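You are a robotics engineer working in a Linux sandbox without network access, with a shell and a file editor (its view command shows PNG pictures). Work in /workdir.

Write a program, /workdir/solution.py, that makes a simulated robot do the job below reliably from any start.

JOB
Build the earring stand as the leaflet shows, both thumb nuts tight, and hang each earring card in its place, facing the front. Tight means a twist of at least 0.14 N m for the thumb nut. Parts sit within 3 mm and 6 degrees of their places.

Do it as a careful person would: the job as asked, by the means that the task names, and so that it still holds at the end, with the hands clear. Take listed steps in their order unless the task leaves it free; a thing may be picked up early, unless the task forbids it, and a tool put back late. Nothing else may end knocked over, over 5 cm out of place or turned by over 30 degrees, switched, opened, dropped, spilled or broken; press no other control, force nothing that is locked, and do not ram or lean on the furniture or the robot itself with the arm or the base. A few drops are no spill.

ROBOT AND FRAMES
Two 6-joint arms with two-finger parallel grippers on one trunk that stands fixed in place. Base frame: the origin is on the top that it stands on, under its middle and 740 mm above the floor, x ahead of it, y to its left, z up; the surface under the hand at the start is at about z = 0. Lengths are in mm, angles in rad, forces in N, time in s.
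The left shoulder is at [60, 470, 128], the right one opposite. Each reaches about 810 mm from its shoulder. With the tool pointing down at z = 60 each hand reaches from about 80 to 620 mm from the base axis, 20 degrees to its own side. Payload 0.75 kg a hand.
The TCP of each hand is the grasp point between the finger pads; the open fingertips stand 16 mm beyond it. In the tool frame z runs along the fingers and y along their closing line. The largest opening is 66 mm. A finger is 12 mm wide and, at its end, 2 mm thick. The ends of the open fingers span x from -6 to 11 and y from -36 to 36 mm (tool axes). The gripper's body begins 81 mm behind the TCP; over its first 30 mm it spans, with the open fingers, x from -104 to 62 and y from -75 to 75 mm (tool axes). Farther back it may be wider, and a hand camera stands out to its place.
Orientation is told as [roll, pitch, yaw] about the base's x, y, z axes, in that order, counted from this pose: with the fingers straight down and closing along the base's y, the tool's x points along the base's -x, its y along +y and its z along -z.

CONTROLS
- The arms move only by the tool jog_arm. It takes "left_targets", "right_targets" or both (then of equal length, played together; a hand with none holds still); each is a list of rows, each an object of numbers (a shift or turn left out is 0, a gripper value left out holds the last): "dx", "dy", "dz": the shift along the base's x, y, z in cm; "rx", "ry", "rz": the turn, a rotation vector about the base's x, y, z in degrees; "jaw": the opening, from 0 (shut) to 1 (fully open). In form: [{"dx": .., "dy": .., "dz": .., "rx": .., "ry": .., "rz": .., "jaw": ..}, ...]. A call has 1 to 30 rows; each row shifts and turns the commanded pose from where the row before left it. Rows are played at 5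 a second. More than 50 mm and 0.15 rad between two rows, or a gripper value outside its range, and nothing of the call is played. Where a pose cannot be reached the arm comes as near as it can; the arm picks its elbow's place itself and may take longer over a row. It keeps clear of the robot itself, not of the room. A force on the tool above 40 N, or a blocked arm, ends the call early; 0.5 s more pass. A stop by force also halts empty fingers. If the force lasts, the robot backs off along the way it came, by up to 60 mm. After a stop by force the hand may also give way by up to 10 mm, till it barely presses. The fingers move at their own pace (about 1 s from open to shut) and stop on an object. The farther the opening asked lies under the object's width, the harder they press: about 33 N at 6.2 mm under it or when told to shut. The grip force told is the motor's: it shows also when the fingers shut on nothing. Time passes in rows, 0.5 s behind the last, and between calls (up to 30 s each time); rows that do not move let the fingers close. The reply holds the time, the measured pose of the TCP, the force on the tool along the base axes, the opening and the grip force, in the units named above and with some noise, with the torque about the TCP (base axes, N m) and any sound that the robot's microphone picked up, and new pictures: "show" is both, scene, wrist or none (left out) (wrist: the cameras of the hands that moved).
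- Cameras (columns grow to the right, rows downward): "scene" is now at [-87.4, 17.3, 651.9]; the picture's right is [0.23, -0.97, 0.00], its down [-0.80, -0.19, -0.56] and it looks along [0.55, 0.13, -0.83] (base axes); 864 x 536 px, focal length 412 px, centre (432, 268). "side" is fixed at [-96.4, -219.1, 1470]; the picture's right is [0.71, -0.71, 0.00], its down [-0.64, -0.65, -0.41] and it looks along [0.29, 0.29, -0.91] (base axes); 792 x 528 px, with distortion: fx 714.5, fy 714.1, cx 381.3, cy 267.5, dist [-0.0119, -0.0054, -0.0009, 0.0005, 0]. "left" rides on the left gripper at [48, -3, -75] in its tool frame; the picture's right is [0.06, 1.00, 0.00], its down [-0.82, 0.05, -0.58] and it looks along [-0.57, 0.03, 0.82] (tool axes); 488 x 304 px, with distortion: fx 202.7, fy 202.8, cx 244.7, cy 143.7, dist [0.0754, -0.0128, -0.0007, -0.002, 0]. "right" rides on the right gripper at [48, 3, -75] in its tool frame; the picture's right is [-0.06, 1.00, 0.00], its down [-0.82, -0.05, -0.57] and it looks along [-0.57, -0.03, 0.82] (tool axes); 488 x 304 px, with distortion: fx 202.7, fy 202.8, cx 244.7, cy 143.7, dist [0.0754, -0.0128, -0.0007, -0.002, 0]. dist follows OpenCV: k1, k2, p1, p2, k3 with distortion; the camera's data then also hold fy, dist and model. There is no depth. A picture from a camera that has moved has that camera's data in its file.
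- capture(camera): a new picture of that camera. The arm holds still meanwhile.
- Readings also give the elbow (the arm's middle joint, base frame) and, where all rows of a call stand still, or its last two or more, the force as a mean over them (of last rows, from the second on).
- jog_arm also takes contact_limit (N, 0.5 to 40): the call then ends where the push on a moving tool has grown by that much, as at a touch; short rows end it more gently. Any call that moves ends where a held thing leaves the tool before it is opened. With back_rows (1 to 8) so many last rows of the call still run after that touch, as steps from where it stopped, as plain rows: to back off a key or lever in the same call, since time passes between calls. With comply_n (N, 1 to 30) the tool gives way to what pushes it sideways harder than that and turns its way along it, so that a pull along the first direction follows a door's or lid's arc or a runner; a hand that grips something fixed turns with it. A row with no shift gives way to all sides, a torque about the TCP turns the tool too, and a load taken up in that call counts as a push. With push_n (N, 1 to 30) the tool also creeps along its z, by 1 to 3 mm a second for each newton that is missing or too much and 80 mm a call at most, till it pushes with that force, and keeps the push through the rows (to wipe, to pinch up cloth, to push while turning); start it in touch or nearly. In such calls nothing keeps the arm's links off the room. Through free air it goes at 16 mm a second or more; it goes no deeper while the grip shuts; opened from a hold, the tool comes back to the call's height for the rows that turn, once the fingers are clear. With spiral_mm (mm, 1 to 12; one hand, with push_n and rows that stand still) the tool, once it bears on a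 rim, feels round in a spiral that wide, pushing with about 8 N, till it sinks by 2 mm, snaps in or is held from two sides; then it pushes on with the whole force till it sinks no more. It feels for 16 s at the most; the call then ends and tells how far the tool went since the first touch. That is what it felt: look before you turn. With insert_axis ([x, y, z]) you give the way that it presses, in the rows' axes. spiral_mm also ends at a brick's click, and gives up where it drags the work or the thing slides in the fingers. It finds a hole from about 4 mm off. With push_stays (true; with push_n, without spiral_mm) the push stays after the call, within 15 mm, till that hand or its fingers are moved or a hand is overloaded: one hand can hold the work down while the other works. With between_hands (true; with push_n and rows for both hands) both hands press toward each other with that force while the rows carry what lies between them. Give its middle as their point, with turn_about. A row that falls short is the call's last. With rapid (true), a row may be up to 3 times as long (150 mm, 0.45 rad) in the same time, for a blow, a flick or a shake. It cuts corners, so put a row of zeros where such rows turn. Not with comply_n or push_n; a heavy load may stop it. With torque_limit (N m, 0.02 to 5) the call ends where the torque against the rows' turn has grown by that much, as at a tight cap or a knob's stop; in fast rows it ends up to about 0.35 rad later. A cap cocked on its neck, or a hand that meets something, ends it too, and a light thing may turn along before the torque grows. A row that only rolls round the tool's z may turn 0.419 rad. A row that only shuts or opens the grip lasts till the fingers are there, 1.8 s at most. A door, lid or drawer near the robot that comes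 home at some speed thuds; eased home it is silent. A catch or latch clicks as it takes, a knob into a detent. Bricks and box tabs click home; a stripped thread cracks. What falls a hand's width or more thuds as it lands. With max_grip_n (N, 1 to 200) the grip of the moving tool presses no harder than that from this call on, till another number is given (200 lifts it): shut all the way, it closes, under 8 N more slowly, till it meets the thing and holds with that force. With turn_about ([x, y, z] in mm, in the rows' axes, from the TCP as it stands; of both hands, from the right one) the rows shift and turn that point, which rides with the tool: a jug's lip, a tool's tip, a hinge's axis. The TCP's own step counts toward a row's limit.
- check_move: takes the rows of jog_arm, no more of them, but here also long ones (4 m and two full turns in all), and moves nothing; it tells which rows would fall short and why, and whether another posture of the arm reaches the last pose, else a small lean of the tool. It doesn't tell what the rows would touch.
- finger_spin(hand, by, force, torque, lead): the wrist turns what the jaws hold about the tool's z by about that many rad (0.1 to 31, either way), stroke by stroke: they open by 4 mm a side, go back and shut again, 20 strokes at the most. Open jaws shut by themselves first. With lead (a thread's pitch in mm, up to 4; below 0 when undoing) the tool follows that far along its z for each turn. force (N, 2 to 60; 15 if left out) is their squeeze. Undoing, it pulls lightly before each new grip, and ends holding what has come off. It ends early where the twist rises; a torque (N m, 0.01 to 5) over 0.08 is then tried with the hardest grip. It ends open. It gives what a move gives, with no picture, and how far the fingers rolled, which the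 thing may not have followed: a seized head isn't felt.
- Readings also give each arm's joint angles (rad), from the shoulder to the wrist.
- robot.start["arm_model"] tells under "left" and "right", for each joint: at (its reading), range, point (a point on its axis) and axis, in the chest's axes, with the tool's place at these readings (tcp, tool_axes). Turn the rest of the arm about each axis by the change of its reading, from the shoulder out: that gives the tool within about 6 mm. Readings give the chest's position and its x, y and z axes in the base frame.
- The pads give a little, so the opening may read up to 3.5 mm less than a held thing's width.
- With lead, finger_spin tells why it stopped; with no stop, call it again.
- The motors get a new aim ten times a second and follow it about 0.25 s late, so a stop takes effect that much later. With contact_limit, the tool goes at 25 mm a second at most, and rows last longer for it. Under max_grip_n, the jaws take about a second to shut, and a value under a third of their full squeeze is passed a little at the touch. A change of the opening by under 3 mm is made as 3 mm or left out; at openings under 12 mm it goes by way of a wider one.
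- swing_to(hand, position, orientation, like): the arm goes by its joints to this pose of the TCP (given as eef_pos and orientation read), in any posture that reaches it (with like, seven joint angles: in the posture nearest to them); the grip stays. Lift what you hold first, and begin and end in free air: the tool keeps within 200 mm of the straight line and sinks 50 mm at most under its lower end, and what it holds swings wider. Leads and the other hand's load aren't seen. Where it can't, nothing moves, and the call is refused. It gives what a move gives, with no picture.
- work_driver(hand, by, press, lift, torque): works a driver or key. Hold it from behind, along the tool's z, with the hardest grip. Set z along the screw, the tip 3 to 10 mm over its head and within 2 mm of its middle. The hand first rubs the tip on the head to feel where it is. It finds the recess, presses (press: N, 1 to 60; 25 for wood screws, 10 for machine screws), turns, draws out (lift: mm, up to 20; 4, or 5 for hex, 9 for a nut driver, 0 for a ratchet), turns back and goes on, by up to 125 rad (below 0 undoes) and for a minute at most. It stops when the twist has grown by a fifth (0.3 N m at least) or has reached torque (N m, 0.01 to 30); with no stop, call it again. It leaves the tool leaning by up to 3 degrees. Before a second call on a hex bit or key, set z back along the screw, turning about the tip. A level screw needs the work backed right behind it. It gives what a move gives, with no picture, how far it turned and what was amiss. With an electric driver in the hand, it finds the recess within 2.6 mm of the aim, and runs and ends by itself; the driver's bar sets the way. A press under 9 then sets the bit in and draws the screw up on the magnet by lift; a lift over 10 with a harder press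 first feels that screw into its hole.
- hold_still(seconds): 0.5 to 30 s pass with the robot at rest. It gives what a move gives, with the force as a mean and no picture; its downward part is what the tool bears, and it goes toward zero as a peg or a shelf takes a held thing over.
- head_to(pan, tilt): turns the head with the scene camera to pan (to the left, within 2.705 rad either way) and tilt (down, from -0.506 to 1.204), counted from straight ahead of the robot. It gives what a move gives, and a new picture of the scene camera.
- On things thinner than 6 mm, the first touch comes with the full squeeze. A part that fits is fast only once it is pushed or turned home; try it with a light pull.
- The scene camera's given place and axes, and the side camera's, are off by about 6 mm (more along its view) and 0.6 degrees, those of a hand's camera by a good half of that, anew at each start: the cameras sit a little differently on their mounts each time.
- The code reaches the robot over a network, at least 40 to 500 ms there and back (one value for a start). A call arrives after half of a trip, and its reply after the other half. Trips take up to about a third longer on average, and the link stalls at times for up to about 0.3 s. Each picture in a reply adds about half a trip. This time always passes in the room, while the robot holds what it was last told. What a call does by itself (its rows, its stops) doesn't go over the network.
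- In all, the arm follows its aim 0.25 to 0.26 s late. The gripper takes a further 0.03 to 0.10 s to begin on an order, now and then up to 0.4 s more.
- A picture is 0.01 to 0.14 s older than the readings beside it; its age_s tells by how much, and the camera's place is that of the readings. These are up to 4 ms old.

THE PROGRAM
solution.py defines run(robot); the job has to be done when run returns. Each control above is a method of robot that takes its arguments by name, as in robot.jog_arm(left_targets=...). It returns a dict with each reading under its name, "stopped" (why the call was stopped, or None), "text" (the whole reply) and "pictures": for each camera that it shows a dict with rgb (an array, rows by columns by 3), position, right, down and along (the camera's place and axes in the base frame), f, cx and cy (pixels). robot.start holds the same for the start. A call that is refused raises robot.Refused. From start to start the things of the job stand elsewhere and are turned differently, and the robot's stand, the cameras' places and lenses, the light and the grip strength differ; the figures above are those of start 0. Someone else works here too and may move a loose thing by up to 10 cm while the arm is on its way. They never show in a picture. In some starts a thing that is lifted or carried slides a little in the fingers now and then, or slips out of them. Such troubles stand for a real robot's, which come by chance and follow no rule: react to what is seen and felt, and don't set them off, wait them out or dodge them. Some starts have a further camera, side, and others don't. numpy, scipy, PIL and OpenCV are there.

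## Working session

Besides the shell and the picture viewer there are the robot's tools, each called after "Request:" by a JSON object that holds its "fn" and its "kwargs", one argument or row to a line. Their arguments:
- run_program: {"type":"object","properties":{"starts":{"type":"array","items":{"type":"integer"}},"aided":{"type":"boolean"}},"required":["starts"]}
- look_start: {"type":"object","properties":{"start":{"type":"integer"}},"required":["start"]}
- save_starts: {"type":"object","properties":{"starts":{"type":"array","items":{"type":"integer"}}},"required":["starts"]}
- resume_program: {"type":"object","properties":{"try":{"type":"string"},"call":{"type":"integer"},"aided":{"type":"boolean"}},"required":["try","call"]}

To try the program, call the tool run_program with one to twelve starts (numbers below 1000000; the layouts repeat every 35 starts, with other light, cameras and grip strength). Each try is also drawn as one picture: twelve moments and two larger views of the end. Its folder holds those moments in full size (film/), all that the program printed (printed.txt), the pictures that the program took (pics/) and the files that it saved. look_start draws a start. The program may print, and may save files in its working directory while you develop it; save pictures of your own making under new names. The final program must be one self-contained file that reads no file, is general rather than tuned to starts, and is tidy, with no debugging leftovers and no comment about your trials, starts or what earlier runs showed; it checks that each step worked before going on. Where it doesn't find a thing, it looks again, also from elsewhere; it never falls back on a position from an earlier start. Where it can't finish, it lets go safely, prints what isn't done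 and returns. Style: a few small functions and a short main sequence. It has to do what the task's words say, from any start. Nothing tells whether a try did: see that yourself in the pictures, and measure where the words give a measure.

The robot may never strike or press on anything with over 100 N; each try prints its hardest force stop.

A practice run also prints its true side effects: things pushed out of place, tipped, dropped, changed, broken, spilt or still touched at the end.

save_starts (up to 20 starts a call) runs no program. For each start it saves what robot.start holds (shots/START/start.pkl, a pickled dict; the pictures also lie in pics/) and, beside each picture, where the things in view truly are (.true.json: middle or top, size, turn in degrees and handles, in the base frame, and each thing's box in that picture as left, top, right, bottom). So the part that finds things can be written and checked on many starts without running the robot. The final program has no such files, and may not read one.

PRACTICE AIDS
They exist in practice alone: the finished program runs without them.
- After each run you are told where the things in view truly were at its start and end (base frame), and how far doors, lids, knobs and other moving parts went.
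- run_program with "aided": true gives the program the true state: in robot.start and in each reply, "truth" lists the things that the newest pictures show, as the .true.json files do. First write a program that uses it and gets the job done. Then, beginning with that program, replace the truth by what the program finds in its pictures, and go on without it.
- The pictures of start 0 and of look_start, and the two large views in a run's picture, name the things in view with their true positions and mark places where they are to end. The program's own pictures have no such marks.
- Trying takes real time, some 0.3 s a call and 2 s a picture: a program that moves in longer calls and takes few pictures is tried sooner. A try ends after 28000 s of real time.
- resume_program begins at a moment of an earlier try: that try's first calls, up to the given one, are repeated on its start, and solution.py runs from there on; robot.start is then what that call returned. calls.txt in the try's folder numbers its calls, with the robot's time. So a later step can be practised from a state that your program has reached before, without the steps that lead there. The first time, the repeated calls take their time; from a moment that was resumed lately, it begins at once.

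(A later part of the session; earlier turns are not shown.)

```bash
cd /workdir && cat src/o_reach.py src/p_main.py
```

```text
# ---------------------------------------------------------------- getting at a fallen part
# The hand can reach under the bars along its fingers. Where it lacks room all the same, it pushes the part into the
# open, or it takes cards and bars off the stand for a while.

FINGERS_UP, HOPELESS = pose((100, 0, 300)), 90
BODY = (box(-21, 21, -76, 76, -90, -81, MASK) + box(-104, 0, -26, 26, -90, -81, MASK)
        + box(21, 64, -18, 18, -70, -60, MASK) + box(-45, 45, -50, 50, -120, -110, MASK))
HOLDS = {  # where a part can be picked up: a point, the axis along which the fingers shut, and the width there
    "rail": [((x, 0, 10), axis, width) for x in range(-75, 76, 15) for axis, width in ((2, 20), (1, 3))],
    "sign": [((x, 0, 23), axis, width) for x in range(-75, 76, 15) for axis, width in ((2, 46), (1, 3))],
    "side": [((0, 44, -7.5), 1, 40), ((0, 77, 132), 1, 21),
             *[((0, y, z), 0, 6) for y, z in ((55, 95), (20, 65), (-20, 35), (35, 15))]],
    **dict.fromkeys(CARDS, [((0, -1.5, -3), 0, 36), ((0, -3.15, -23), 0, 36), ((0, -3.15, -38), 0, 36),
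                            *[((x, -3.15, -23.4), 2, 50) for x in (0, -10, 10)], ((0, 0, -1), 1, 7.9),
                            ((0, -3.15, -44), 1, 1.6)])}
SHIFTS = [pose(rpy=(0, 0, turn))[:3, 0] * length for turn in range(0, 360, 30) for length in (25, 50)]


def holds(cell, part):
    """The ways to hold a part with the fingers about downward: a mark, the tool's pose in its frame and the width."""
    for point, axis, width in HOLDS[part.name]:
        closing = [pose(rpy=(0, 0, -90)), np.eye(4), pose(rpy=(90, 0, 0))][axis]
        for turn, yaw in product(range(0, 360, 15), (0, 180)):
            hold = pose(point) @ closing @ pose(rpy=(0, turn, 0)) @ hand_at((0, 0, 0), yaw)
            x, y, z = place(TIP @ inv(hold), part.shape.points).T
            at_palm = (z < -70) & (abs(x) < 110)
            at_finger = (z < 0) & (abs(x) < 5 - 0.3 * z) & (abs(abs(y) - width / 2 - 16.5) < 15)
            if tilt(cell.where(part) @ hold @ DOWN) < 50 and not (at_palm | at_finger).any():
                yield np.hypot(x.mean(), y.mean()) / 5 + passing(part, hold, width)[0], hold, width


def nut_holds(cell, nut):
    """The same for a tilted nut; it is best held so that it can be put down more upright."""
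    for yaw, pitch in product(range(0, 360, 10), range(-45, 46, 15)):
        hold = inv(cell.where(nut)) @ hand_at(place(cell.where(nut), (0, 0, 8.5)) + (0, 0, 1), yaw, pitch)
        if abs(hold[2, 1]) < 0.12:
            yield 2 * tilt(hold @ DOWN), hold, 21.2


@lru_cache(16)
def bare_hand(width):
    """Points on the hand, and its relief as seen from in front of the fingertips."""
    return (fingers(width) + BODY).points, Relief([(fingers(width) + BODY, FINGERS_UP)])


class Room:
    """The room that the hand has round a stray part, after some moves of other parts."""

    def __init__(self, cell, part, moves=()):
        places = {other: cell.where(other) for other in cell.built()}
        self.cell, self.at, self.points = cell, cell.where(part), part.shape.points
        self.ground = cell.relief([part, *places])
        self.walls = cell.relief([part, *[other for other in places if other.seat is not None]])
        places.update({other: cell.world.where(home) @ seat for other, home, seat in moves})
        self.others = np.concatenate([np.zeros((0, 3)), *[place(m, p.shape.points[::2]) for p, m in places.items()]])

    def mark(self, tool, width):
        """A mark for a pose to which the hand comes along its fingers; the lower, the better."""
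        others, (hand, relief) = place(FINGERS_UP @ inv(tool), self.others), bare_hand(width)
        touches = [(relief.under(others, margin) > np.maximum(others[:, 2], 0)).any() for margin in (2, 6, 14)]
        mark = 5 * max(self.walls.lift(place(tool, hand)) + 1, 0) + np.dot(touches, (HOPELESS, 8, 4))
        if mark < HOPELESS:
            mark += self.cell.awkwardness(tool, width, self.ground) + tilt(tool @ DOWN) / 2
        return mark if mark < HOPELESS else np.inf

    def best_pick(self, ways, shift=(0, 0, 0)):
        """The best of these ways to hold the part if it lay elsewhere by a shift: a mark, the hold and the width."""
        def mark(toll, hold, width):
            tool, load = pose(shift) @ self.at @ hold, place(inv(hold), self.points)
            others = place(inv(tool), self.others)
            overhung = ((others > (*load.min(0)[:2], -200)) & (others < load.max(0))).all(1).any()
            return toll + self.mark(tool, width + 12) + 30 * overhung

        return min(((mark(*way), *way[1:]) for way in ways), key=mark_of, default=(np.inf, None, None))

    def best_push(self, shift):
        """The best way to push the part by a shift with shut fingers on the ground: a mark, the start and the end."""
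        points, way = place(self.at, self.points), unit(shift)
        middle, level = points.mean(0), points[:, 2].min()
        behind = middle + way * ((points - middle) @ way)[abs(np.cross(points - middle, way)[:, 2]) < 6].min()
        pushes = [(np.inf, None, None)]
        if self.ground.under(behind - 8 * way) > level - 4:
            for turn in product(range(0, 360, 30), range(-36, 37, 12), range(-24, 25, 12)):
                tool = hand_at(behind, *turn)
                tool = raised(tool, level + 3 - place(tool, fingers(0).points)[:, 2].min())
                path = [pose(aside) @ tool for aside in np.linspace(-8 * way, shift, 4)]
                if self.mark(path[0], 0) < pushes[-1][0]:
                    pushes.append(min(pushes[-1], (max(self.mark(m, 0) for m in path), path[0], path[-1]), key=mark_of))
        return pushes[-1]


def takedowns(cell):
    """The ways to take the stand partly down, as moves: bars go to the rack, their cards to a bar that stays."""
    bars = [bar for bar in cell.named("sign") + cell.named("rail")[::-1] if bar.frame == "stand"]
    cards = [card for card in cell.built() if card.name in CARDS]
    for off in chain(*[combinations(bars, count) for count in range(len(bars) + 1)]):
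        loose = [card for card in cards if any(abs(card.at[1, 3] - bar.at[1, 3]) < 10 for bar in off)]
        spare = [pose(bar.at[:3, 3] + (x, 0, bar.shape.points[:, 2].max()))
                 for bar in bars[:1] + bars[:0:-1] if bar not in off for x in (-20.5, 20.5, -61.5, 61.5)]
        spare = [m for m in spare if all(norm(card.at[:2, 3] - m[:2, 3]) > 37 for card in cards if card not in loose)]
        under_sign = bars[1:2] and bars[0].name == "sign" and bars[0] not in off and bars[1] in off
        if len(loose) <= len(spare) and not under_sign:
            yield [(card, "stand", m) for card, m in zip(loose, spare)] + [(bar, "rack", bar.slot) for bar in off]


def best_plan(cell, part):
    """How best to get hold of a stray part: the moves that make room, a push or None, and the hold with its width."""
    ways, best = list((nut_holds if part.name == "nut" else holds)(cell, part)), (np.inf, None)
    least = min((way[0] for way in ways), default=np.inf)
    for moves in sorted(takedowns(cell), key=len):
        toll = 15 * len(moves)
        if toll + least + 15 > best[0]:
            break
        room = Room(cell, part, moves)
        mark, *pick = room.best_pick(ways)
        best, points = min(best, (toll + mark, moves, None, pick), key=mark_of), place(room.at, room.points)
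        shifts = [shift for shift in SHIFTS if toll + least + 45 < best[0]
                  and room.walls.lift(np.r_[points + shift / 2, points + shift]) < 3]
        for mark, shift in sorted(((room.best_pick(ways, shift)[0], shift) for shift in shifts), key=mark_of)[:12]:
            if toll + mark + 35 < best[0]:
                effort, *stroke = room.best_push(shift)
                best = min(best, (toll + mark + 15 + effort, moves, stroke, None), key=mark_of)
    if best[1] is None:
        raise Trouble(f"the {part.name} lies where it cannot be gripped")
    return best[1:]


def approach(cell, part, at, width):
    """Comes along the fingers to just before the pose at(0) near a stray part."""
    cell.travel(cell.backed(at(0), 35, width), jaw=width)
    cell.look("stand")
    cell.go(at(35))
    cell.look()
    if max(cell.observe(frame, 1.5, 0.38) for frame in ("stand", "stray")) < 0.38:
        raise Trouble(f"the {part.name} is not where it was")
    cell.settle(at(14), 1.2)


def pick_up(cell, part, hold, width):
    """Takes a stray part with the fingertips down on whatever it lies on; a card's edges are held gently."""
    def at(back):
        return cell.where(part) @ hold @ pose((0, 0, -back))

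    approach(cell, part, at, width + 12)
    cell.go(at(-4), speed=5, pressing=True)
    cell.seize(part, width - 0.7, 2, 8 if part.name in CARDS and width > 20 else 200)
    part.askew, hanging = True, norm(place(TIP @ part.at, part.shape.points)[:, ::2], axis=1).max()
    free = cell.backed(cell.world.where(), 0, width)
    cell.go(free, raised(free, 15), speed=6)
    park_vise(cell)
    cell.go(raised(cell.world.where(), min(hanging, 260 - cell.world.where()[2, 3])), speed=10)


def push(cell, part, start, end):
    """Pushes a stray part by its edge, with the fingertips sliding on the ground."""
    approach(cell, part, lambda back: start @ pose((0, 0, -back)), 0)
    cell.world.put("stray", end @ inv(start) @ cell.where(part), 2, 2)
    part.sought_at = cell.middle(part)
    cell.go(raised(start, -4.5), raised(end, -4.5), speed=4, pressing=True)
    cell.go(end, cell.backed(end, 25, 0), speed=10)


def move(cell, part, home, seat):
    part.home, part.seat = home, seat
    attempt(cell, fit_card if part.name in CARDS else fit_bar, part)


def leave(cell, part):
    """Leaves a stray part lying while others are handled; it has to be sought again after that."""
    cell.hand_over(part, "table")
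    part.sought_at = cell.middle(part)


def lift_stray(cell, part):
    """Makes room round a stray part, pushes it into the open or picks it up, whichever is due."""
    moves, stroke, pick = best_plan(cell, part)
    if moves:
        leave(cell, part)
        for other, home, seat in moves:
            part.made_way.append((other, other.home, other.seat))
            move(cell, other, home, seat)
    elif stroke:
        push(cell, part, *stroke)
    else:
        if part.name != "nut" and not part.made_way and cell.right.width > 10:
            find_vise(cell, passing(part, *pick)[2])
        pick_up(cell, part, *pick)


def rebuild(cell, part):
    """Lays a retrieved part aside and puts back what has made way for it."""
    if part.frame == "tool":
        set_down(cell, part)
    leave(cell, part)
    while part.made_way:
        move(cell, *part.made_way.pop())


def bring_upright(cell, part):
    """Sees to it that a part stands upright where it is thought to be, or is held from above."""
    for _ in range(16):
        if part.sought_at is not None:
            search(cell, part)
        elif part.frame == "stray" and tilt(cell.where(part)) > 12:
            lift_stray(cell, part)
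        elif part.made_way:
            rebuild(cell, part)
        elif part.frame != "tool" or not part.askew:
            return
        elif part.name == "nut":
            set_down(cell, part, range(-38, 39))
            look_closely(cell, part, [])
        else:
            pass_to_vise(cell, part)
    raise Trouble(f"the {part.name} does not come upright")
# ---------------------------------------------------------------- the job

def fit_side(cell, side, x):
    bring_upright(cell, side)
    if side.frame != "tool":
        take_side(cell, side)
        park_vise(cell)
    seat_side(cell, side, x)


def fit_nut(cell, nut, x):
    if nut.frame != "stand":
        bring_upright(cell, nut)
        if nut.frame != "tool":
            take_nut(cell, nut)
        start_nut(cell, nut, x)
    if not tighten_nut(cell, nut, x):
        print("Not done: a thumb nut slips in the fingers before it is tight")


def fit_bar(cell, bar):
    for _ in range(4):
        bring_upright(cell, bar)
        if bar.frame != "tool":
            bar.at, grip, bar.seat = bar_grip(cell, bar)
            take_bar(cell, bar, grip)
            park_vise(cell)
        seat_bar(cell, bar)
        if bar.home == "rack" or bar_is_seated(cell, bar):
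            return
    raise Trouble(f"the {bar.name} does not sit in both notches")


def fit_card(cell, card):
    for _ in range(5):
        bring_upright(cell, card)
        if card.frame != "tool":
            take_card(cell, card, card_grip(cell, card))
            park_vise(cell)
        hang_card(cell, card)
        cell.track("stand")
        if card_is_hung(cell, card, 1.7):
            return
    raise Trouble(f"the {card.name} card does not hang in its place")


def straighten_row(cell, cards, depth=4):
    for card in cards:
        set_card_back(cell, card, depth)


def check_row(cell, cards):
    """Sees to it that a row of cards hangs in place and straight."""
    for depth in (5.5, 7, 7, 7):
        amiss, leans = stray_cards(cell, cards), [tilt(card.at) for card in cards]
        if not amiss and np.median(leans) < 3.5 and max(leans) < 5.5:
            return
        for card in amiss:
            attempt(cell, fit_card, card)
        straighten_row(cell, cards, depth)
    print("Not done: a row of cards may not hang straight")


def check_sign(cell, sign):
    """Sees to it that the sign is upright and down in its notches."""
    if sign.frame != "stand" or sign.sought_at is not None:
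        fit_bar(cell, sign)
    for _ in range(5):
        erect = sign_is_upright(cell, sign)
        if not erect:
            straighten_sign(cell, sign)
        if not bar_is_seated(cell, sign):
            fit_bar(cell, sign)
        elif erect:
            return
    print("Not done: the sign may not stand upright")


def regroup(cell, part, again):
    """After a trouble: looks round, and notes whether the part has to be sought or to be gripped anew."""
    here = cell.world.where()[:3, 3]
    if part and part.frame == "tool" and cell.arm.width < 0.5:
        part.frame, part.at = part.taken_from
        back = cell.middle(part) - here
        part.sought_at = here + unit(back) * min(norm(back), 110)
    cell.go(cell.backed(cell.world.where(), 25, cell.arm.width))
    cell.right.grip(0 if cell.right.width < 10 else cell.right.width)
    if 0.5 < cell.right.width < 10:
        look_closely(cell, part, [])
        return
    cell.look()
    if not cell.held() or vise_is_out(cell) or cell.observe("stand", 1.5) < 0.45:
        cell.travel(pose(MIDAIR) @ DOWN)
        park_vise(cell)
        look_round(cell)
    if not part or part.sought_at is not None or (part.name, part.frame) == ("nut", "stand"):
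        return
    if part.frame != "tool" and (again or part.frame not in World.FLAT):
        part.sought_at = cell.middle(part)
    elif again and not part.askew:
        part.askew = True
        if part.name != "nut":
            find_vise(cell, passing(part, inv(part.at), cell.arm.width)[2])


class Failure(Exception):
    """A step has been tried as often as is of use."""


def attempt(cell, step, *arguments):
    """Does a step; after a trouble, takes stock and tries again."""
    part = arguments[0] if arguments and isinstance(arguments[0], Part) else None
    for k in range(6):
        try:
            if k:
                regroup(cell, part, k > 1)
            return step(cell, *arguments)
        except (Trouble, cell.robot.Refused) as trouble:
            reason = trouble
            print("Trouble:", trouble)
    raise Failure(reason)


def let_go(cell):
    """Puts down what the hands hold and takes them out of the way."""
    for part in cell.held():
        set_down(cell, part)
    cell.travel(pose(ASIDE) @ DOWN, jaw=66)
    if 0.5 < cell.right.width < 10:
        cell.right.swing(pose((220, -20, 230)) @ DOWN, None)
        cell.right.send([row(np.r_[0, 0, -10, 0, 0, 0])] * 20, contact_limit=4)
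        cell.right.grip(66)
        clear_view(cell.right, PARKED)
    park_vise(cell)


def steps(cell):
    """The job in the leaflet's order: what each step is called, its function and its arguments."""
    sides, sign, cards = (SIDE_X, -SIDE_X), cell.named("sign")[0], {colour: cell.named(colour) for colour in CARDS}
    bars = cell.named("rail") + [sign]
    rows = {k: [cards[colour].pop(0) for colour in CARD_ROWS[k]] for k in (2, 1, 0)}
    job = [*[("a side", fit_side, side, x) for side, x in zip(cell.named("side"), sides)],
           *[("a thumb nut", fit_nut, nut, x) for nut, x in zip(cell.named("nut"), sides)],
           *[("a " + bar.name, fit_bar, bar) for bar in bars], ("fetching the tray", fetch_tray)]
    for bar, (y, z) in zip(bars, NOTCHES):
        bar.seat = pose((0, y, TOP + z - 14))
    for k, hung in rows.items():
        for column, card in enumerate(hung):
            card.seat = card_seat(column, k)
            job.append((f"a {card.name} card", fit_card, card))
        job += [("straightening a row", straighten_row, hung), ("checking a row", check_row, hung)]
        job += [("checking the sign", check_sign, sign)] * (k == 2)
    job += [("putting the tray back", return_tray), *[("checking a row", check_row, rows[k]) for k in (2, 1)]]
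    return job + [("checking the sign", check_sign, sign), ("clearing the hands", let_go)]


def run(robot):
    cell, job = Cell(robot), [("the whole job",)]
    try:
        survey(cell)
        job = steps(cell)
        while job:
            attempt(cell, *job[0][1:])
            job.pop(0)
    except (Trouble, Failure, robot.Refused) as reason:
        print(f"Not done: {', '.join(step[0] for step in job)} ({reason})")
        with suppress(Trouble, robot.Refused):
            let_go(cell)
```

```bash
cd /workdir && cat src/a_geom.py src/b_parts.py src/c_view.py src/c_wsearch.py
```

```text
"""Builds the earring stand as the leaflet shows and hangs its cards.

The left hand does the work. Models of the parts are fitted to the edges in its camera's pictures, which also shows
the errors of the arm's readings. Each step is checked by sight or feel and done again if need be. A part that has
been moved or has fallen is sought, picked up and set upright with the help of the right hand.
The job's sequence is at the end of the file.
"""
from contextlib import suppress
from functools import cached_property, lru_cache
from itertools import chain, combinations, product

import cv2
import numpy as np
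from numpy.linalg import inv, norm
from scipy.spatial import KDTree
from scipy.spatial.transform import Rotation


# ---------------------------------------------------------------- poses (4x4, mm)

def pose(at=(0, 0, 0), rpy=(0, 0, 0)):
    m = np.eye(4)
    m[:3, :3] = Rotation.from_euler("xyz", rpy, degrees=True).as_matrix()
    m[:3, 3] = at
    return m


def from_vec(v):
    m = np.eye(4)
    m[:3, :3] = Rotation.from_rotvec(v[3:]).as_matrix()
    m[:3, 3] = v[:3]
    return m


def to_vec(m):
    return np.r_[m[:3, 3], Rotation.from_matrix(m[:3, :3]).as_rotvec()]


def place(m, points):
    return np.asarray(points, float) @ m[:3, :3].T + m[:3, 3]


def adjoint(m):
    """Carries a small motion (shift, turn) from the frame m into its parent frame."""
    r = m[:3, :3]
    return np.block([[r, np.cross(m[:3, 3], r.T).T], [np.zeros((3, 3)), r]])


def spread(mm, deg):
    """Covariance of a small motion with these standard deviations."""
    return np.diag(np.r_[np.broadcast_to(mm, 3), np.radians(np.broadcast_to(deg, 3))] ** 2)


def moved(cov, m):
    return adjoint(m) @ cov @ adjoint(m).T


def mark_of(choice):
    return choice[0]


def unit(v):
    return v / np.maximum(norm(v, axis=-1, keepdims=True), 1e-9)


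# ---------------------------------------------------------------- shapes

class Shape:
    """Flat faces (corners, normal, colour) and edges (two ends, the normals of both sides)."""

    def __init__(self, faces=(), edges=()):
        self.faces, self.edges = list(faces), list(edges)

    def __add__(self, other):
        return Shape(self.faces + other.faces, self.edges + other.edges)

    def at(self, m):
        r = m[:3, :3]
        return Shape([(place(m, p), r @ n, c) for p, n, c in self.faces],
                     [np.r_[place(m, e[:2]), e[2:] @ r.T] for e in self.edges])

    @cached_property
    def points(self):
        """Points on the surface, about 4 mm apart."""
        lines = []
        for p, _, _ in self.faces:
            lines += list(np.linspace(p[:2], p[:1:-1], int(norm(p[2] - p[1]) / 4) + 2) if len(p) == 4
                          else zip(p, np.roll(p, -1, 0)))
        points = np.concatenate([np.linspace(a, b, int(norm(b - a) / 4) + 2) for a, b in lines])
        return points[np.unique(np.round(points / 1.5), axis=0, return_index=True)[1]]

    @cached_property
    def middle(self):
        return (self.points.min(0) + self.points.max(0)) / 2


def loft(lower, upper, colour):
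    """The solid between two flat outlines with matching corners."""
    a, b = np.array(lower, float), np.array(upper, float)
    up = unit(np.cross(a, np.roll(a, -1, 0)).sum(0))
    if up @ (b - a).sum(0) < 0:
        a, b, up = a[::-1], b[::-1], -up
    a2, b2 = np.roll(a, -1, 0), np.roll(b, -1, 0)
    out = unit(np.cross(b2 - a, b - a2))
    faces, edges = [(a, -up, colour), (b, up, colour)], []
    for i, n in enumerate(out):
        faces.append((np.array([a[i], a2[i], b2[i], b[i]]), n, colour))
        edges += [np.array([a[i], a2[i], n, -up]), np.array([b[i], b2[i], n, up]),
                  np.array([a[i], b[i], n, out[i - 1]])]
    return Shape(faces, edges)


def plate(outline, axis, lo, hi, colour):
    return loft(np.insert(np.array(outline, float), axis, lo, 1),
                np.insert(np.array(outline, float), axis, hi, 1), colour)


def rectangle(x0, x1, y0, y1):
    return [(x0, y0), (x1, y0), (x1, y1), (x0, y1)]


def circle(x, y, r, n=16):
    t = np.arange(n) * 2 * np.pi / n
    return np.c_[x + r * np.cos(t), y + r * np.sin(t)]


def box(x0, x1, y0, y1, z0, z1, colour):
    return plate(rectangle(x0, x1, y0, y1), 2, z0, z1, colour)


def patch(outline, z, colour):
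    """A hole or mark in a level face."""
    p, up = np.insert(np.array(outline, float), 2, z + 0.05, 1), np.array([0, 0, 1.])
    return Shape([(p, up, colour)], [np.array([a, b, up, 0 * up]) for a, b in zip(p, np.roll(p, -1, 0))])


# ---------------------------------------------------------------- the parts (mm)
# Stand frame: x to the right and y to the back as seen from the front, z up from the table.

NEAR = 12
TABLE, WALNUT, BIRCH, STEEL = (200, 170, 110), (102, 80, 60), (200, 165, 105), (150, 150, 150)
HOLE, RUBBER, MASK, BRASS = (30, 22, 18), (35, 35, 35), (4, 4, 4), (200, 160, 50)
SHADE, PAPER, MIRROR = (90, 68, 40), (235, 235, 235), (165, 128, 52)
CARD_COLOURS = {"black": ((58, 56, 52), (60, 75, 150), (125, 120, 110)),  # the card, its stones and its leaves
                "cream": ((235, 225, 180), (75, 115, 60), (135, 105, 40)),
                "teal": ((60, 140, 130), (210, 120, 60), (150, 85, 50)),
                "pink": ((230, 152, 150), (215, 200, 160), (145, 110, 40))}
TOP, SIDE_X, STUD_Y, STUD_TOP, FOOT = 16, 85, -72, 33, 8
NOTCHES = [(-24, 62), (14, 90), (52, 118), (78, 146)]  # (y, height) on a side: three rails, the sign


def notch(at, level, half, depth, chamfer):
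    c = np.sign(depth) * chamfer
    return [(at - half - chamfer, level), (at - half, level + c), (at - half, level + depth),
            (at + half, level + depth), (at + half, level + c), (at + half + chamfer, level)]


def base_shape():
    shape = box(-104, 104, -90, 90, 0, TOP, WALNUT)
    for x in (-SIDE_X, SIDE_X):
        shape += patch(rectangle(x - 3.45, x + 3.45, 23.5, 64.5), TOP, HOLE)
        shape += plate(circle(x, STUD_Y, 2.55), 2, TOP, STUD_TOP, STEEL)
    return shape


def side_shape():
    outline = [(-56, 0)]
    for y, z in NOTCHES:
        outline += [(y - 12 if z < 140 else 68, z), *notch(y, z, 1.87, -8, 0.8), (min(y + 12, 87), z)]
    outline += [(87, 0), (64, 0), (64, -10), (24, -10), (24, 0)]
    return (plate(outline, 0, -3, 3, BIRCH) + box(-11, 11, -83, -50, 0, FOOT, BIRCH)
            + patch(circle(0, STUD_Y, 3), FOOT, HOLE))


def bar_shape(height, colour):
    outline = [(-98, 0), *notch(-SIDE_X, 0, 3.5, 6, 2.3), *notch(SIDE_X, 0, 3.5, 6, 2.3), (98, 0)]
    return plate(outline + [(98, height), (-98, height)], 1, -1.5, 1.5, colour)


def rack_shape():
    shape = box(-56, 128, -108, 92, 0, 16, BIRCH)
    for y in (-66, 50):
        for x0, x1 in ((26, 34), (38, 60), (64, 86), (90, 112), (116, 124)):
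            shape += box(x0, x1, y - 4, y + 4, 16, 29.5, BIRCH)
    for x in (-40, 0):
        shape += patch(rectangle(x - 3.45, x + 3.45, 21.5, 62.5), 16, HOLE) + box(x - 2, x + 2, -76, -72, 16, 23, STEEL)
    return shape


def card_shape(colour):
    """The origin is under the middle of the hook, where the rail's top comes."""
    outline = [(-3.95, -48.4), (-2.35, -48.4), (-2.35, 0), (2.35, 0), (2.35, -6), (4.2, -10), (5.2, -9.5),
               (3.95, -6), (3.95, 1.6), (-3.95, 1.6)]
    paper, stone, leaf = CARD_COLOURS[colour]
    earrings = Shape()
    for x in (-8.3, 8.3):
        drop = [(x, -14.5), (x - 4.3, -18), (x - 4.3, -24), (x, -31), (x + 4.3, -24), (x + 4.3, -18)]
        earrings += patch(circle(x, -9.8, 4.4, 8), 5.2, stone) + patch(drop, 5, leaf)
    return plate(outline, 0, -18, 18, paper) + earrings.at(pose(rpy=(90, 0, 0)))


def tray_shape():
    shape = box(-78, 78, -80, 80, 0, 18, BIRCH)
    for y in (-56, 0, 56):
        shape += patch(rectangle(-78, 78, y - 2.4, y + 2.4), 18, SHADE)
    return shape


@lru_cache(64)
def fingers(width, colour=MASK):
    """Both fingers in the tool frame: all of them as a mask, or their tapered ends to be fitted."""
    rings = [(-0.9, 9.1, 0.07, 1.3, 15.3), (-17.4, 18.7, 4.7, 22.4, -32), (-26, 27, 7, 28, -56), (-22, 22, 5, 28, -80)]
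    shape = Shape()
    for sign in (-1, 1):
        ends = [[(x, sign * (y + width / 2), r[4]) for x, y in rectangle(*r[:4])] for r in rings]
        for lower, upper in zip(ends, ends[1:] if colour == MASK else ends[1:2]):
            shape += loft(lower, upper, colour)
    shape.edges = [e for e in shape.edges if e[:2, 2].max() > 0
                   and not any(p[0] > 15 and abs(p[1]) < width / 2 + 10 for p in e[:2])]
    return shape


def hand_points(width):
    return np.r_[fingers(width).points, PALM.points]


PALM = (box(-40, 40, -75, 75, -90, -81, MASK) + box(-104, -40, -38, 38, -90, -81, MASK)
        + box(30, 66, -24, 24, -70, -60, MASK))
BASE, SIDE, RACK = base_shape(), side_shape(), rack_shape()
TRAY, CARDS = tray_shape(), {colour: card_shape(colour) for colour in CARD_COLOURS}
NUT_FAR = plate(circle(0, 0, 10.5, 24), 2, 3.5, 12, BRASS) + patch(circle(0, 0, 2.75), 12, HOLE)
NUT = Shape(plate(circle(0, 0, 11, 24), 2, 4, 12.8, MIRROR).faces) + patch(circle(0, 0, 10.9, 24), 13, MIRROR)
WHOLE_NUT = (plate(circle(0, 0, 10.9, 24), 2, 4, 13, MIRROR) + plate(circle(0, 0, 5.5), 2, 0, 4, MIRROR)
             + patch(circle(0, 0, 2.6), 13, HOLE) + patch(circle(0, 0, 2.6), 0, HOLE).at(pose(rpy=(180, 0, 0))))
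LEAFLET = box(-205, 205, 0, 1.5, 0, 310, PAPER).at(pose(rpy=(-33, 0, 0)))
RAIL, SIGN = bar_shape(20, BIRCH), bar_shape(46, WALNUT)


# ---------------------------------------------------------------- pictures

class View:
    """A picture without lens distortion, in which shapes can be drawn and fitted."""

    def __init__(self, picture):
        self.focal = np.array([picture["f"], picture.get("fy", picture["f"])])
        self.centre = np.array([picture["cx"], picture["cy"]])
        k = np.diag([*self.focal, 1.])
        k[:2, 2] = self.centre
        self.size = np.array(picture["rgb"].shape[1::-1])
        maps = cv2.initUndistortRectifyMap(k, np.array(picture.get("dist", np.zeros(5)), float), None, k,
                                           tuple(self.size), cv2.CV_32FC1)
        self.rgb = cv2.remap(picture["rgb"], *maps, cv2.INTER_CUBIC, borderMode=cv2.BORDER_REPLICATE)
        self.valid = ((maps[0] > 2) & (maps[0] < self.size[0] - 3) & (maps[1] > 2) & (maps[1] < self.size[1] - 3))
        self.light = self.rgb.astype(np.float32) + 18
        u, _, v = np.linalg.svd(np.c_[picture["right"], picture["down"], picture["along"]])
        self.pose = np.eye(4)
        self.pose[:3, :3], self.pose[:3, 3] = u @ v, picture["position"]

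    def pixels(self, points):
        return points[..., :2] / np.maximum(points[..., 2:], 1e-3) * self.focal + self.centre

    def rays(self, uv):
        xy = (np.asarray(uv, float) - self.centre) / self.focal
        return np.concatenate([xy, np.ones_like(xy[..., :1])], -1)

    def sample(self, image, uv):
        uv = uv.astype(np.float32)
        return cv2.remap(image, uv[..., 0], uv[..., 1], cv2.INTER_LINEAR, borderMode=cv2.BORDER_REPLICATE)

    def lookup(self, image, uv):
        u, v = np.moveaxis(np.clip(np.rint(uv), 0, self.size - 1).astype(int), -1, 0)
        return image[v, u]

    def draw(self, bodies):
        """For (shape, pose in the camera frame) pairs: the face seen in each pixel, and for each
        face its body, its plane (dotted with a ray it gives 1 / depth) and its expected log colour."""
        w, h = self.size
        face, near = np.zeros((h, w), int), np.zeros((h, w), np.float32)
        body, planes, colours = [-1], [np.zeros(3)], [TABLE]
        xs, ys = (np.arange(w) - self.centre[0]) / self.focal[0], (np.arange(h) - self.centre[1]) / self.focal[1]
        for k, (shape, m) in enumerate(bodies):
            for corners, normal, colour in shape.faces:
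                n = m[:3, :3] @ normal
                corners = place(m, corners)
                offset = n @ corners[0]
                if offset > -1e-3 or corners[:, 2].max() < NEAR:
                    continue
                uv = self.pixels(clip_near(corners))
                (x0, y0), (x1, y1) = np.clip([uv.min(0), uv.max(0) + 2], 0, self.size).astype(int)
                if x1 <= x0 or y1 <= y0:
                    continue
                inside = np.zeros((y1 - y0, x1 - x0), np.uint8)
                cv2.fillPoly(inside, [np.rint((uv - (x0, y0)) * 16).astype(np.int32)], 1, shift=4)
                plane = n / offset
                here = plane[0] * xs[x0:x1] + plane[1] * ys[y0:y1, None] + plane[2]
                here = np.minimum(here, 1 / max(corners[:, 2].min(), NEAR))
                front = (inside > 0) & (here > near[y0:y1, x0:x1])
                near[y0:y1, x0:x1][front], face[y0:y1, x0:x1][front] = here[front], len(body)
                body.append(k)
                planes.append(plane)
                colours.append(np.array(colour) * (0.62 + 0.38 * (self.pose[2, :3] @ n)))
        return face, np.array(body), np.array(planes), np.log(np.array(colours) + 18)

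    def edge_points(self, shape, m, drawing, step=5.):
        """Points on the shape's visible edges, with their direction in the picture and expected contrast."""
        face, body, planes, colours = drawing
        e = np.array(shape.edges)
        eye = inv(m)[:3, 3] - e[:, 0]
        front = np.einsum("eij,ej->ei", e[:, 2:], eye) > 0
        crease = (e[:, 2] * e[:, 3]).sum(1) < 0.87
        e = e[front.any(1) & (crease | ~front.all(1))]
        count = np.ceil(norm(e[:, 1] - e[:, 0], axis=1) / 0.5).astype(int)
        which = np.repeat(np.arange(len(e)), count)
        share = np.concatenate([(np.arange(n) + 0.5) / n for n in count])[:, None]
        along = e[which, 1] - e[which, 0]
        points = e[which, 0] + share * along
        q = place(m, points)
        uv = self.pixels(q)
        run = self.pixels(place(m, points + along / count[which, None])) - uv
        seen = (q[:, 2] > NEAR) & self.lookup(self.valid, uv)
        length = np.cumsum(norm(run, axis=1) * seen) // step
        keep = np.flatnonzero(seen & (np.diff(length, prepend=0) > 0))
        points, q, uv, tangent = points[keep], q[keep], uv[keep], unit(run[keep])
        normal = tangent[:, ::-1] * (-1, 1)
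        sides = [self.lookup(face, uv + s * 1.6 * normal) for s in (-1, 1)]
        hidden = (planes[self.lookup(face, uv)] * q).sum(1) > 1.02
        hidden &= np.any([(planes[s] * q).sum(1) > 1.02 for s in sides], 0)
        alike = (norm(planes[sides[0]] - planes[sides[1]], axis=1) < 1e-6) & (
            colours[sides[0]] == colours[sides[1]]).all(1)
        masked = cv2.dilate((colours[:, 0] < np.log(MASK[0] + 18.5))[face].astype(np.uint8), np.ones((7, 7)))
        ok = ~hidden & ~alike & (self.lookup(masked, uv) == 0)
        return points[ok], normal[ok], (colours[sides[1]] - colours[sides[0]])[ok]

    def edge_strength(self, uv, normal, contrast, reach):
        """Across each point, in half pixels: how strongly the picture steps as expected (0 to 1)."""
        across = np.arange(-2 * reach - 1, 2 * reach + 2)[None, :, None] / 2 * normal[:, None]
        tangent = normal[:, None, ::-1] * (1, -1)
        strip = np.mean([self.sample(self.light, uv[:, None] + across + t * tangent) for t in range(-2, 3)], 0)
        step, rise = np.log(strip[:, 2:] / strip[:, :-2]), norm(strip[:, 2:] - strip[:, :-2], axis=2)
        size = norm(step, axis=2)
        agree = np.einsum("nkc,nc->nk", step, unit(contrast)) / np.maximum(size, 1e-6)
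        trust = np.where(agree > -0.2, 1, 1 - np.clip(norm(contrast, axis=1, keepdims=True) / 0.5 - 0.3, 0, 0.8))
        left, mid, right = rise[:, :-2], rise[:, 1:-1], rise[:, 2:]
        peak = np.pad((mid >= left) & (mid > right), ((0, 0), (1, 1)))
        fine = np.pad(0.5 * (left - right) / np.minimum(left - 2 * mid + right, -1e-6), ((0, 0), (1, 1)))
        strength = peak * trust * (trust * size) ** 2 / ((trust * size) ** 2 + 0.07 ** 2)
        return strength, (np.arange(size.shape[1]) + np.clip(fine, -1, 1)) / 2 - reach

    def slopes(self, m, points, normal):
        """Pixels that each point moves across its edge for a small motion of its body."""
        q = place(m, points)
        g = normal * self.focal / q[:, 2:]
        g = np.c_[g, -(g * q[:, :2]).sum(1) / q[:, 2]] @ m[:3, :3]
        return np.c_[g, np.cross(points, g)]


def clip_near(corners):
    if corners[:, 2].min() >= NEAR:
        return corners
    out = []
    for a, b in zip(corners, np.roll(corners, -1, 0)):
        if a[2] >= NEAR:
            out.append(a)
        if (a[2] >= NEAR) != (b[2] >= NEAR):
            out.append(a + (b - a) * (NEAR - a[2]) / (b[2] - a[2]))
    return np.array(out)


def best_motion(strength, where, slopes, cov, offset, search):
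    """The small motion that brings most points onto edges; with search, sought over the whole of cov."""
    reach = (strength.shape[1] - 1) / 4
    rows, weight = np.arange(len(slopes)), inv(cov)

    def polish(x, widths):
        for width in widths:
            fit = strength * np.exp(-0.5 * ((where - (slopes @ x)[:, None]) / width) ** 2)
            k = fit.argmax(1)
            w = fit[rows, k] / (fit[rows, k] + 0.2) * 0.6 / width ** 2
            information = slopes.T @ (slopes * w[:, None])
            x = np.linalg.solve(information + weight, slopes.T @ (w * where[rows, k]) - weight @ offset)
        return fit[rows, k].sum() - (x + offset) @ weight @ (x + offset), x, information, fit[rows, k]

    starts = [np.zeros(6)]
    if search:
        rng, root, grid = np.random.default_rng(0), np.linalg.cholesky(cov), np.arange(strength.shape[1]) / 2
        tries = rng.normal(size=(3000, 6)) * 1.2
        for width, scatter in ((3., 0.4), (1.8, 0.15), (1.2, 0.)):
            kernel = np.exp(-0.5 * ((grid[:, None] - grid) / width) ** 2)
            soft = np.pad(np.tanh(strength @ kernel), ((0, 0), (1, 1))).astype(np.float32)
            soft[:, 1:-1] -= 0.5 * soft[:, 1:-1].mean(1, keepdims=True)
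            k = np.clip(np.rint(((tries @ root.T - offset) @ slopes.T + reach) * 2) + 1, 0, soft.shape[1] - 1)
            best = tries[np.argsort((tries ** 2).sum(1) - soft[rows, k.astype(int)].sum(1))[:30]]
            tries = np.repeat(best, 60, 0) + rng.normal(size=(1800, 6)) * scatter
        starts += list(best[::2] @ root.T - offset)
    return max((polish(x, (2, 1.5, 1, 1, 0.8, 0.8)) for x in starts), key=mark_of)[1:]


class Fit:
    """Moves a shape from its guessed pose in the camera frame onto the edges in a view.
    cov is the doubt of the guess, in the shape's frame; others are bodies that may hide it."""

    def __init__(self, view, shape, guess, cov, others=(), search=True):
        self.pose, self.cov, self.information = guess, cov, np.zeros((6, 6))
        self.count, self.share = 0, 0.
        for wide in (search, False, False):
            if wide or self.count == 0 or norm(slopes @ x) > 0.7 * np.sqrt(self.count):
                drawing = view.draw([(shape, self.pose), *others])
                points, normal, contrast = view.edge_points(shape, self.pose, drawing)
            self.count = len(points)
            if self.count < 8:
                self.share = 0.
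                return
            slopes = view.slopes(self.pose, points, normal)
            doubt = np.sqrt(((slopes @ cov) * slopes).sum(1))
            reach = int(np.clip(3 * np.percentile(doubt, 90), 5, 45)) if wide else 5
            strength, where = view.edge_strength(view.pixels(place(self.pose, points)), normal, contrast, reach)
            x, self.information, match = best_motion(strength, where, slopes, cov,
                                                     to_vec(inv(guess) @ self.pose), wide)
            self.pose = self.pose @ from_vec(x)
        self.points, self.match, self.share = points, match, match.sum() / max(self.count, 16)
        self.cov = inv(self.information + inv(cov))


def edge_maps(view, others):
    """How strongly the picture brightens near each pixel, for 16 directions; and the same for either sense."""
    level = cv2.GaussianBlur(np.log(view.light), (0, 0), 0.7)
    gx, gy = (cv2.Sobel(level, cv2.CV_32F, *order) / 4 for order in ((1, 0), (0, 1)))
    k = (gx ** 2 + gy ** 2).argmax(2)[..., None]
    gx, gy = (np.take_along_axis(g, k, 2)[..., 0] for g in (gx, gy))
    size = np.hypot(gx, gy) + 1e-6
    strength = size ** 2 / (size ** 2 + 0.12 ** 2) * view.valid * (view.draw(others)[0] == 0)
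    maps = []
    for angle in np.arange(16) * np.pi / 8:
        facing = np.clip((gx * np.cos(angle) + gy * np.sin(angle)) / size, 0, 1) ** 8
        near = cv2.blur(cv2.dilate((strength * facing).astype(np.float32), np.ones((3, 3))), (3, 3))
        maps.append(np.pad(near - 0.8 * cv2.blur(near, (21, 21)), 1))
    maps = np.array(maps)
    return np.concatenate([maps, np.maximum(maps[:8], maps[8:])])


def candidates(view, maps, shape, centre, reach, turns):
    """Poses of a shape that stands within reach of the centre, by how well its edges match; the best first."""
    to_view = inv(view.pose)
    step = 2.4 * place(to_view, centre[:3, 3])[2] / view.focal[0]
    shifts = np.stack(np.meshgrid(*[np.arange(-reach, reach + 1, step)] * 2, [0]), -1).reshape(-1, 3)
    in_view, found = (shifts @ to_view[:3, :3].T).astype(np.float32), []
    for turn in turns:
        m = to_view @ pose(centre[:3, 3], (0, 0, turn)) @ pose(-centre[:3, 3]) @ centre
        points, normal, contrast = view.edge_points(shape, m, view.draw([(shape, m)]), 2.)
        if len(points) < 8:
            continue
        some = np.linspace(0, len(points) - 1, min(len(points), 130)).astype(int)
        rise = contrast[some].mean(1)
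        kind = np.rint(np.arctan2(*(normal[some] * np.where(rise < 0, -1, 1)[:, None]).T[::-1]) * 8 / np.pi).astype(int)
        kind = np.where(abs(rise) > 0.45, kind % 16, 16 + kind % 8)
        for fine in (-8, -4, 0, 4, 8) if len(turns) > 1 else (0,):
            m = pose(centre[:3, 3], (0, 0, turn + fine)) @ pose(-centre[:3, 3]) @ centre
            uv = view.pixels(place(to_view @ m, points[some]).astype(np.float32) + in_view[:, None])
            u, v = np.moveaxis(np.clip(uv + 1.5, 0, view.size + 1).astype(int), -1, 0)
            score = maps[kind, v, u].mean(1)
            found += [(score[k], pose(shifts[k]) @ m) for k in np.argsort(-score)[:40]]
    best = []
    for _, m in sorted(found, key=lambda item: -item[0]):
        if all(norm(to_vec(inv(other) @ m) / (15, 15, 15, 1, 1, 0.3)) > 1 for other in best):
            best.append(m)
            if len(best) == 8:
                break
    return best


def likeness(view, shape, m, others):
    """How well the colours of a shape at this pose, and of the table round it, go with the picture's (-1 to 1)."""
    face, body, _, colours = view.draw([(shape, m), *others])
    own = (body[face] == 0).astype(np.uint8)
    area = (cv2.dilate(own, np.ones((7, 7))) > 0) & (body[face] <= 0) & view.valid
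    if area.sum() < 20:
        return 0.
    expected, seen = colours[face[area]], np.log(view.light[area])
    expected, seen = expected - expected.mean(0), seen - seen.mean(0)
    return (expected * seen).sum() / max(norm(expected) * norm(seen), 1e-6)


def find(view, shape, centre, reach, turns, others):
    """The pose of a shape that stands on the table within reach of the centre, or None."""
    best, least = None, 1.0
    for m in candidates(view, edge_maps(view, others), shape, centre, reach, turns)[:3]:
        cov = moved(spread(5, 0.6), inv(m) @ view.pose) + spread((3, 3, 0.1), (0.1, 0.1, 2))
        fit = Fit(view, shape, inv(view.pose) @ m, cov, others)
        score = fit.share + likeness(view, shape, fit.pose, others)
        if score > least:
            least, best = score, view.pose @ fit.pose
    return best
```

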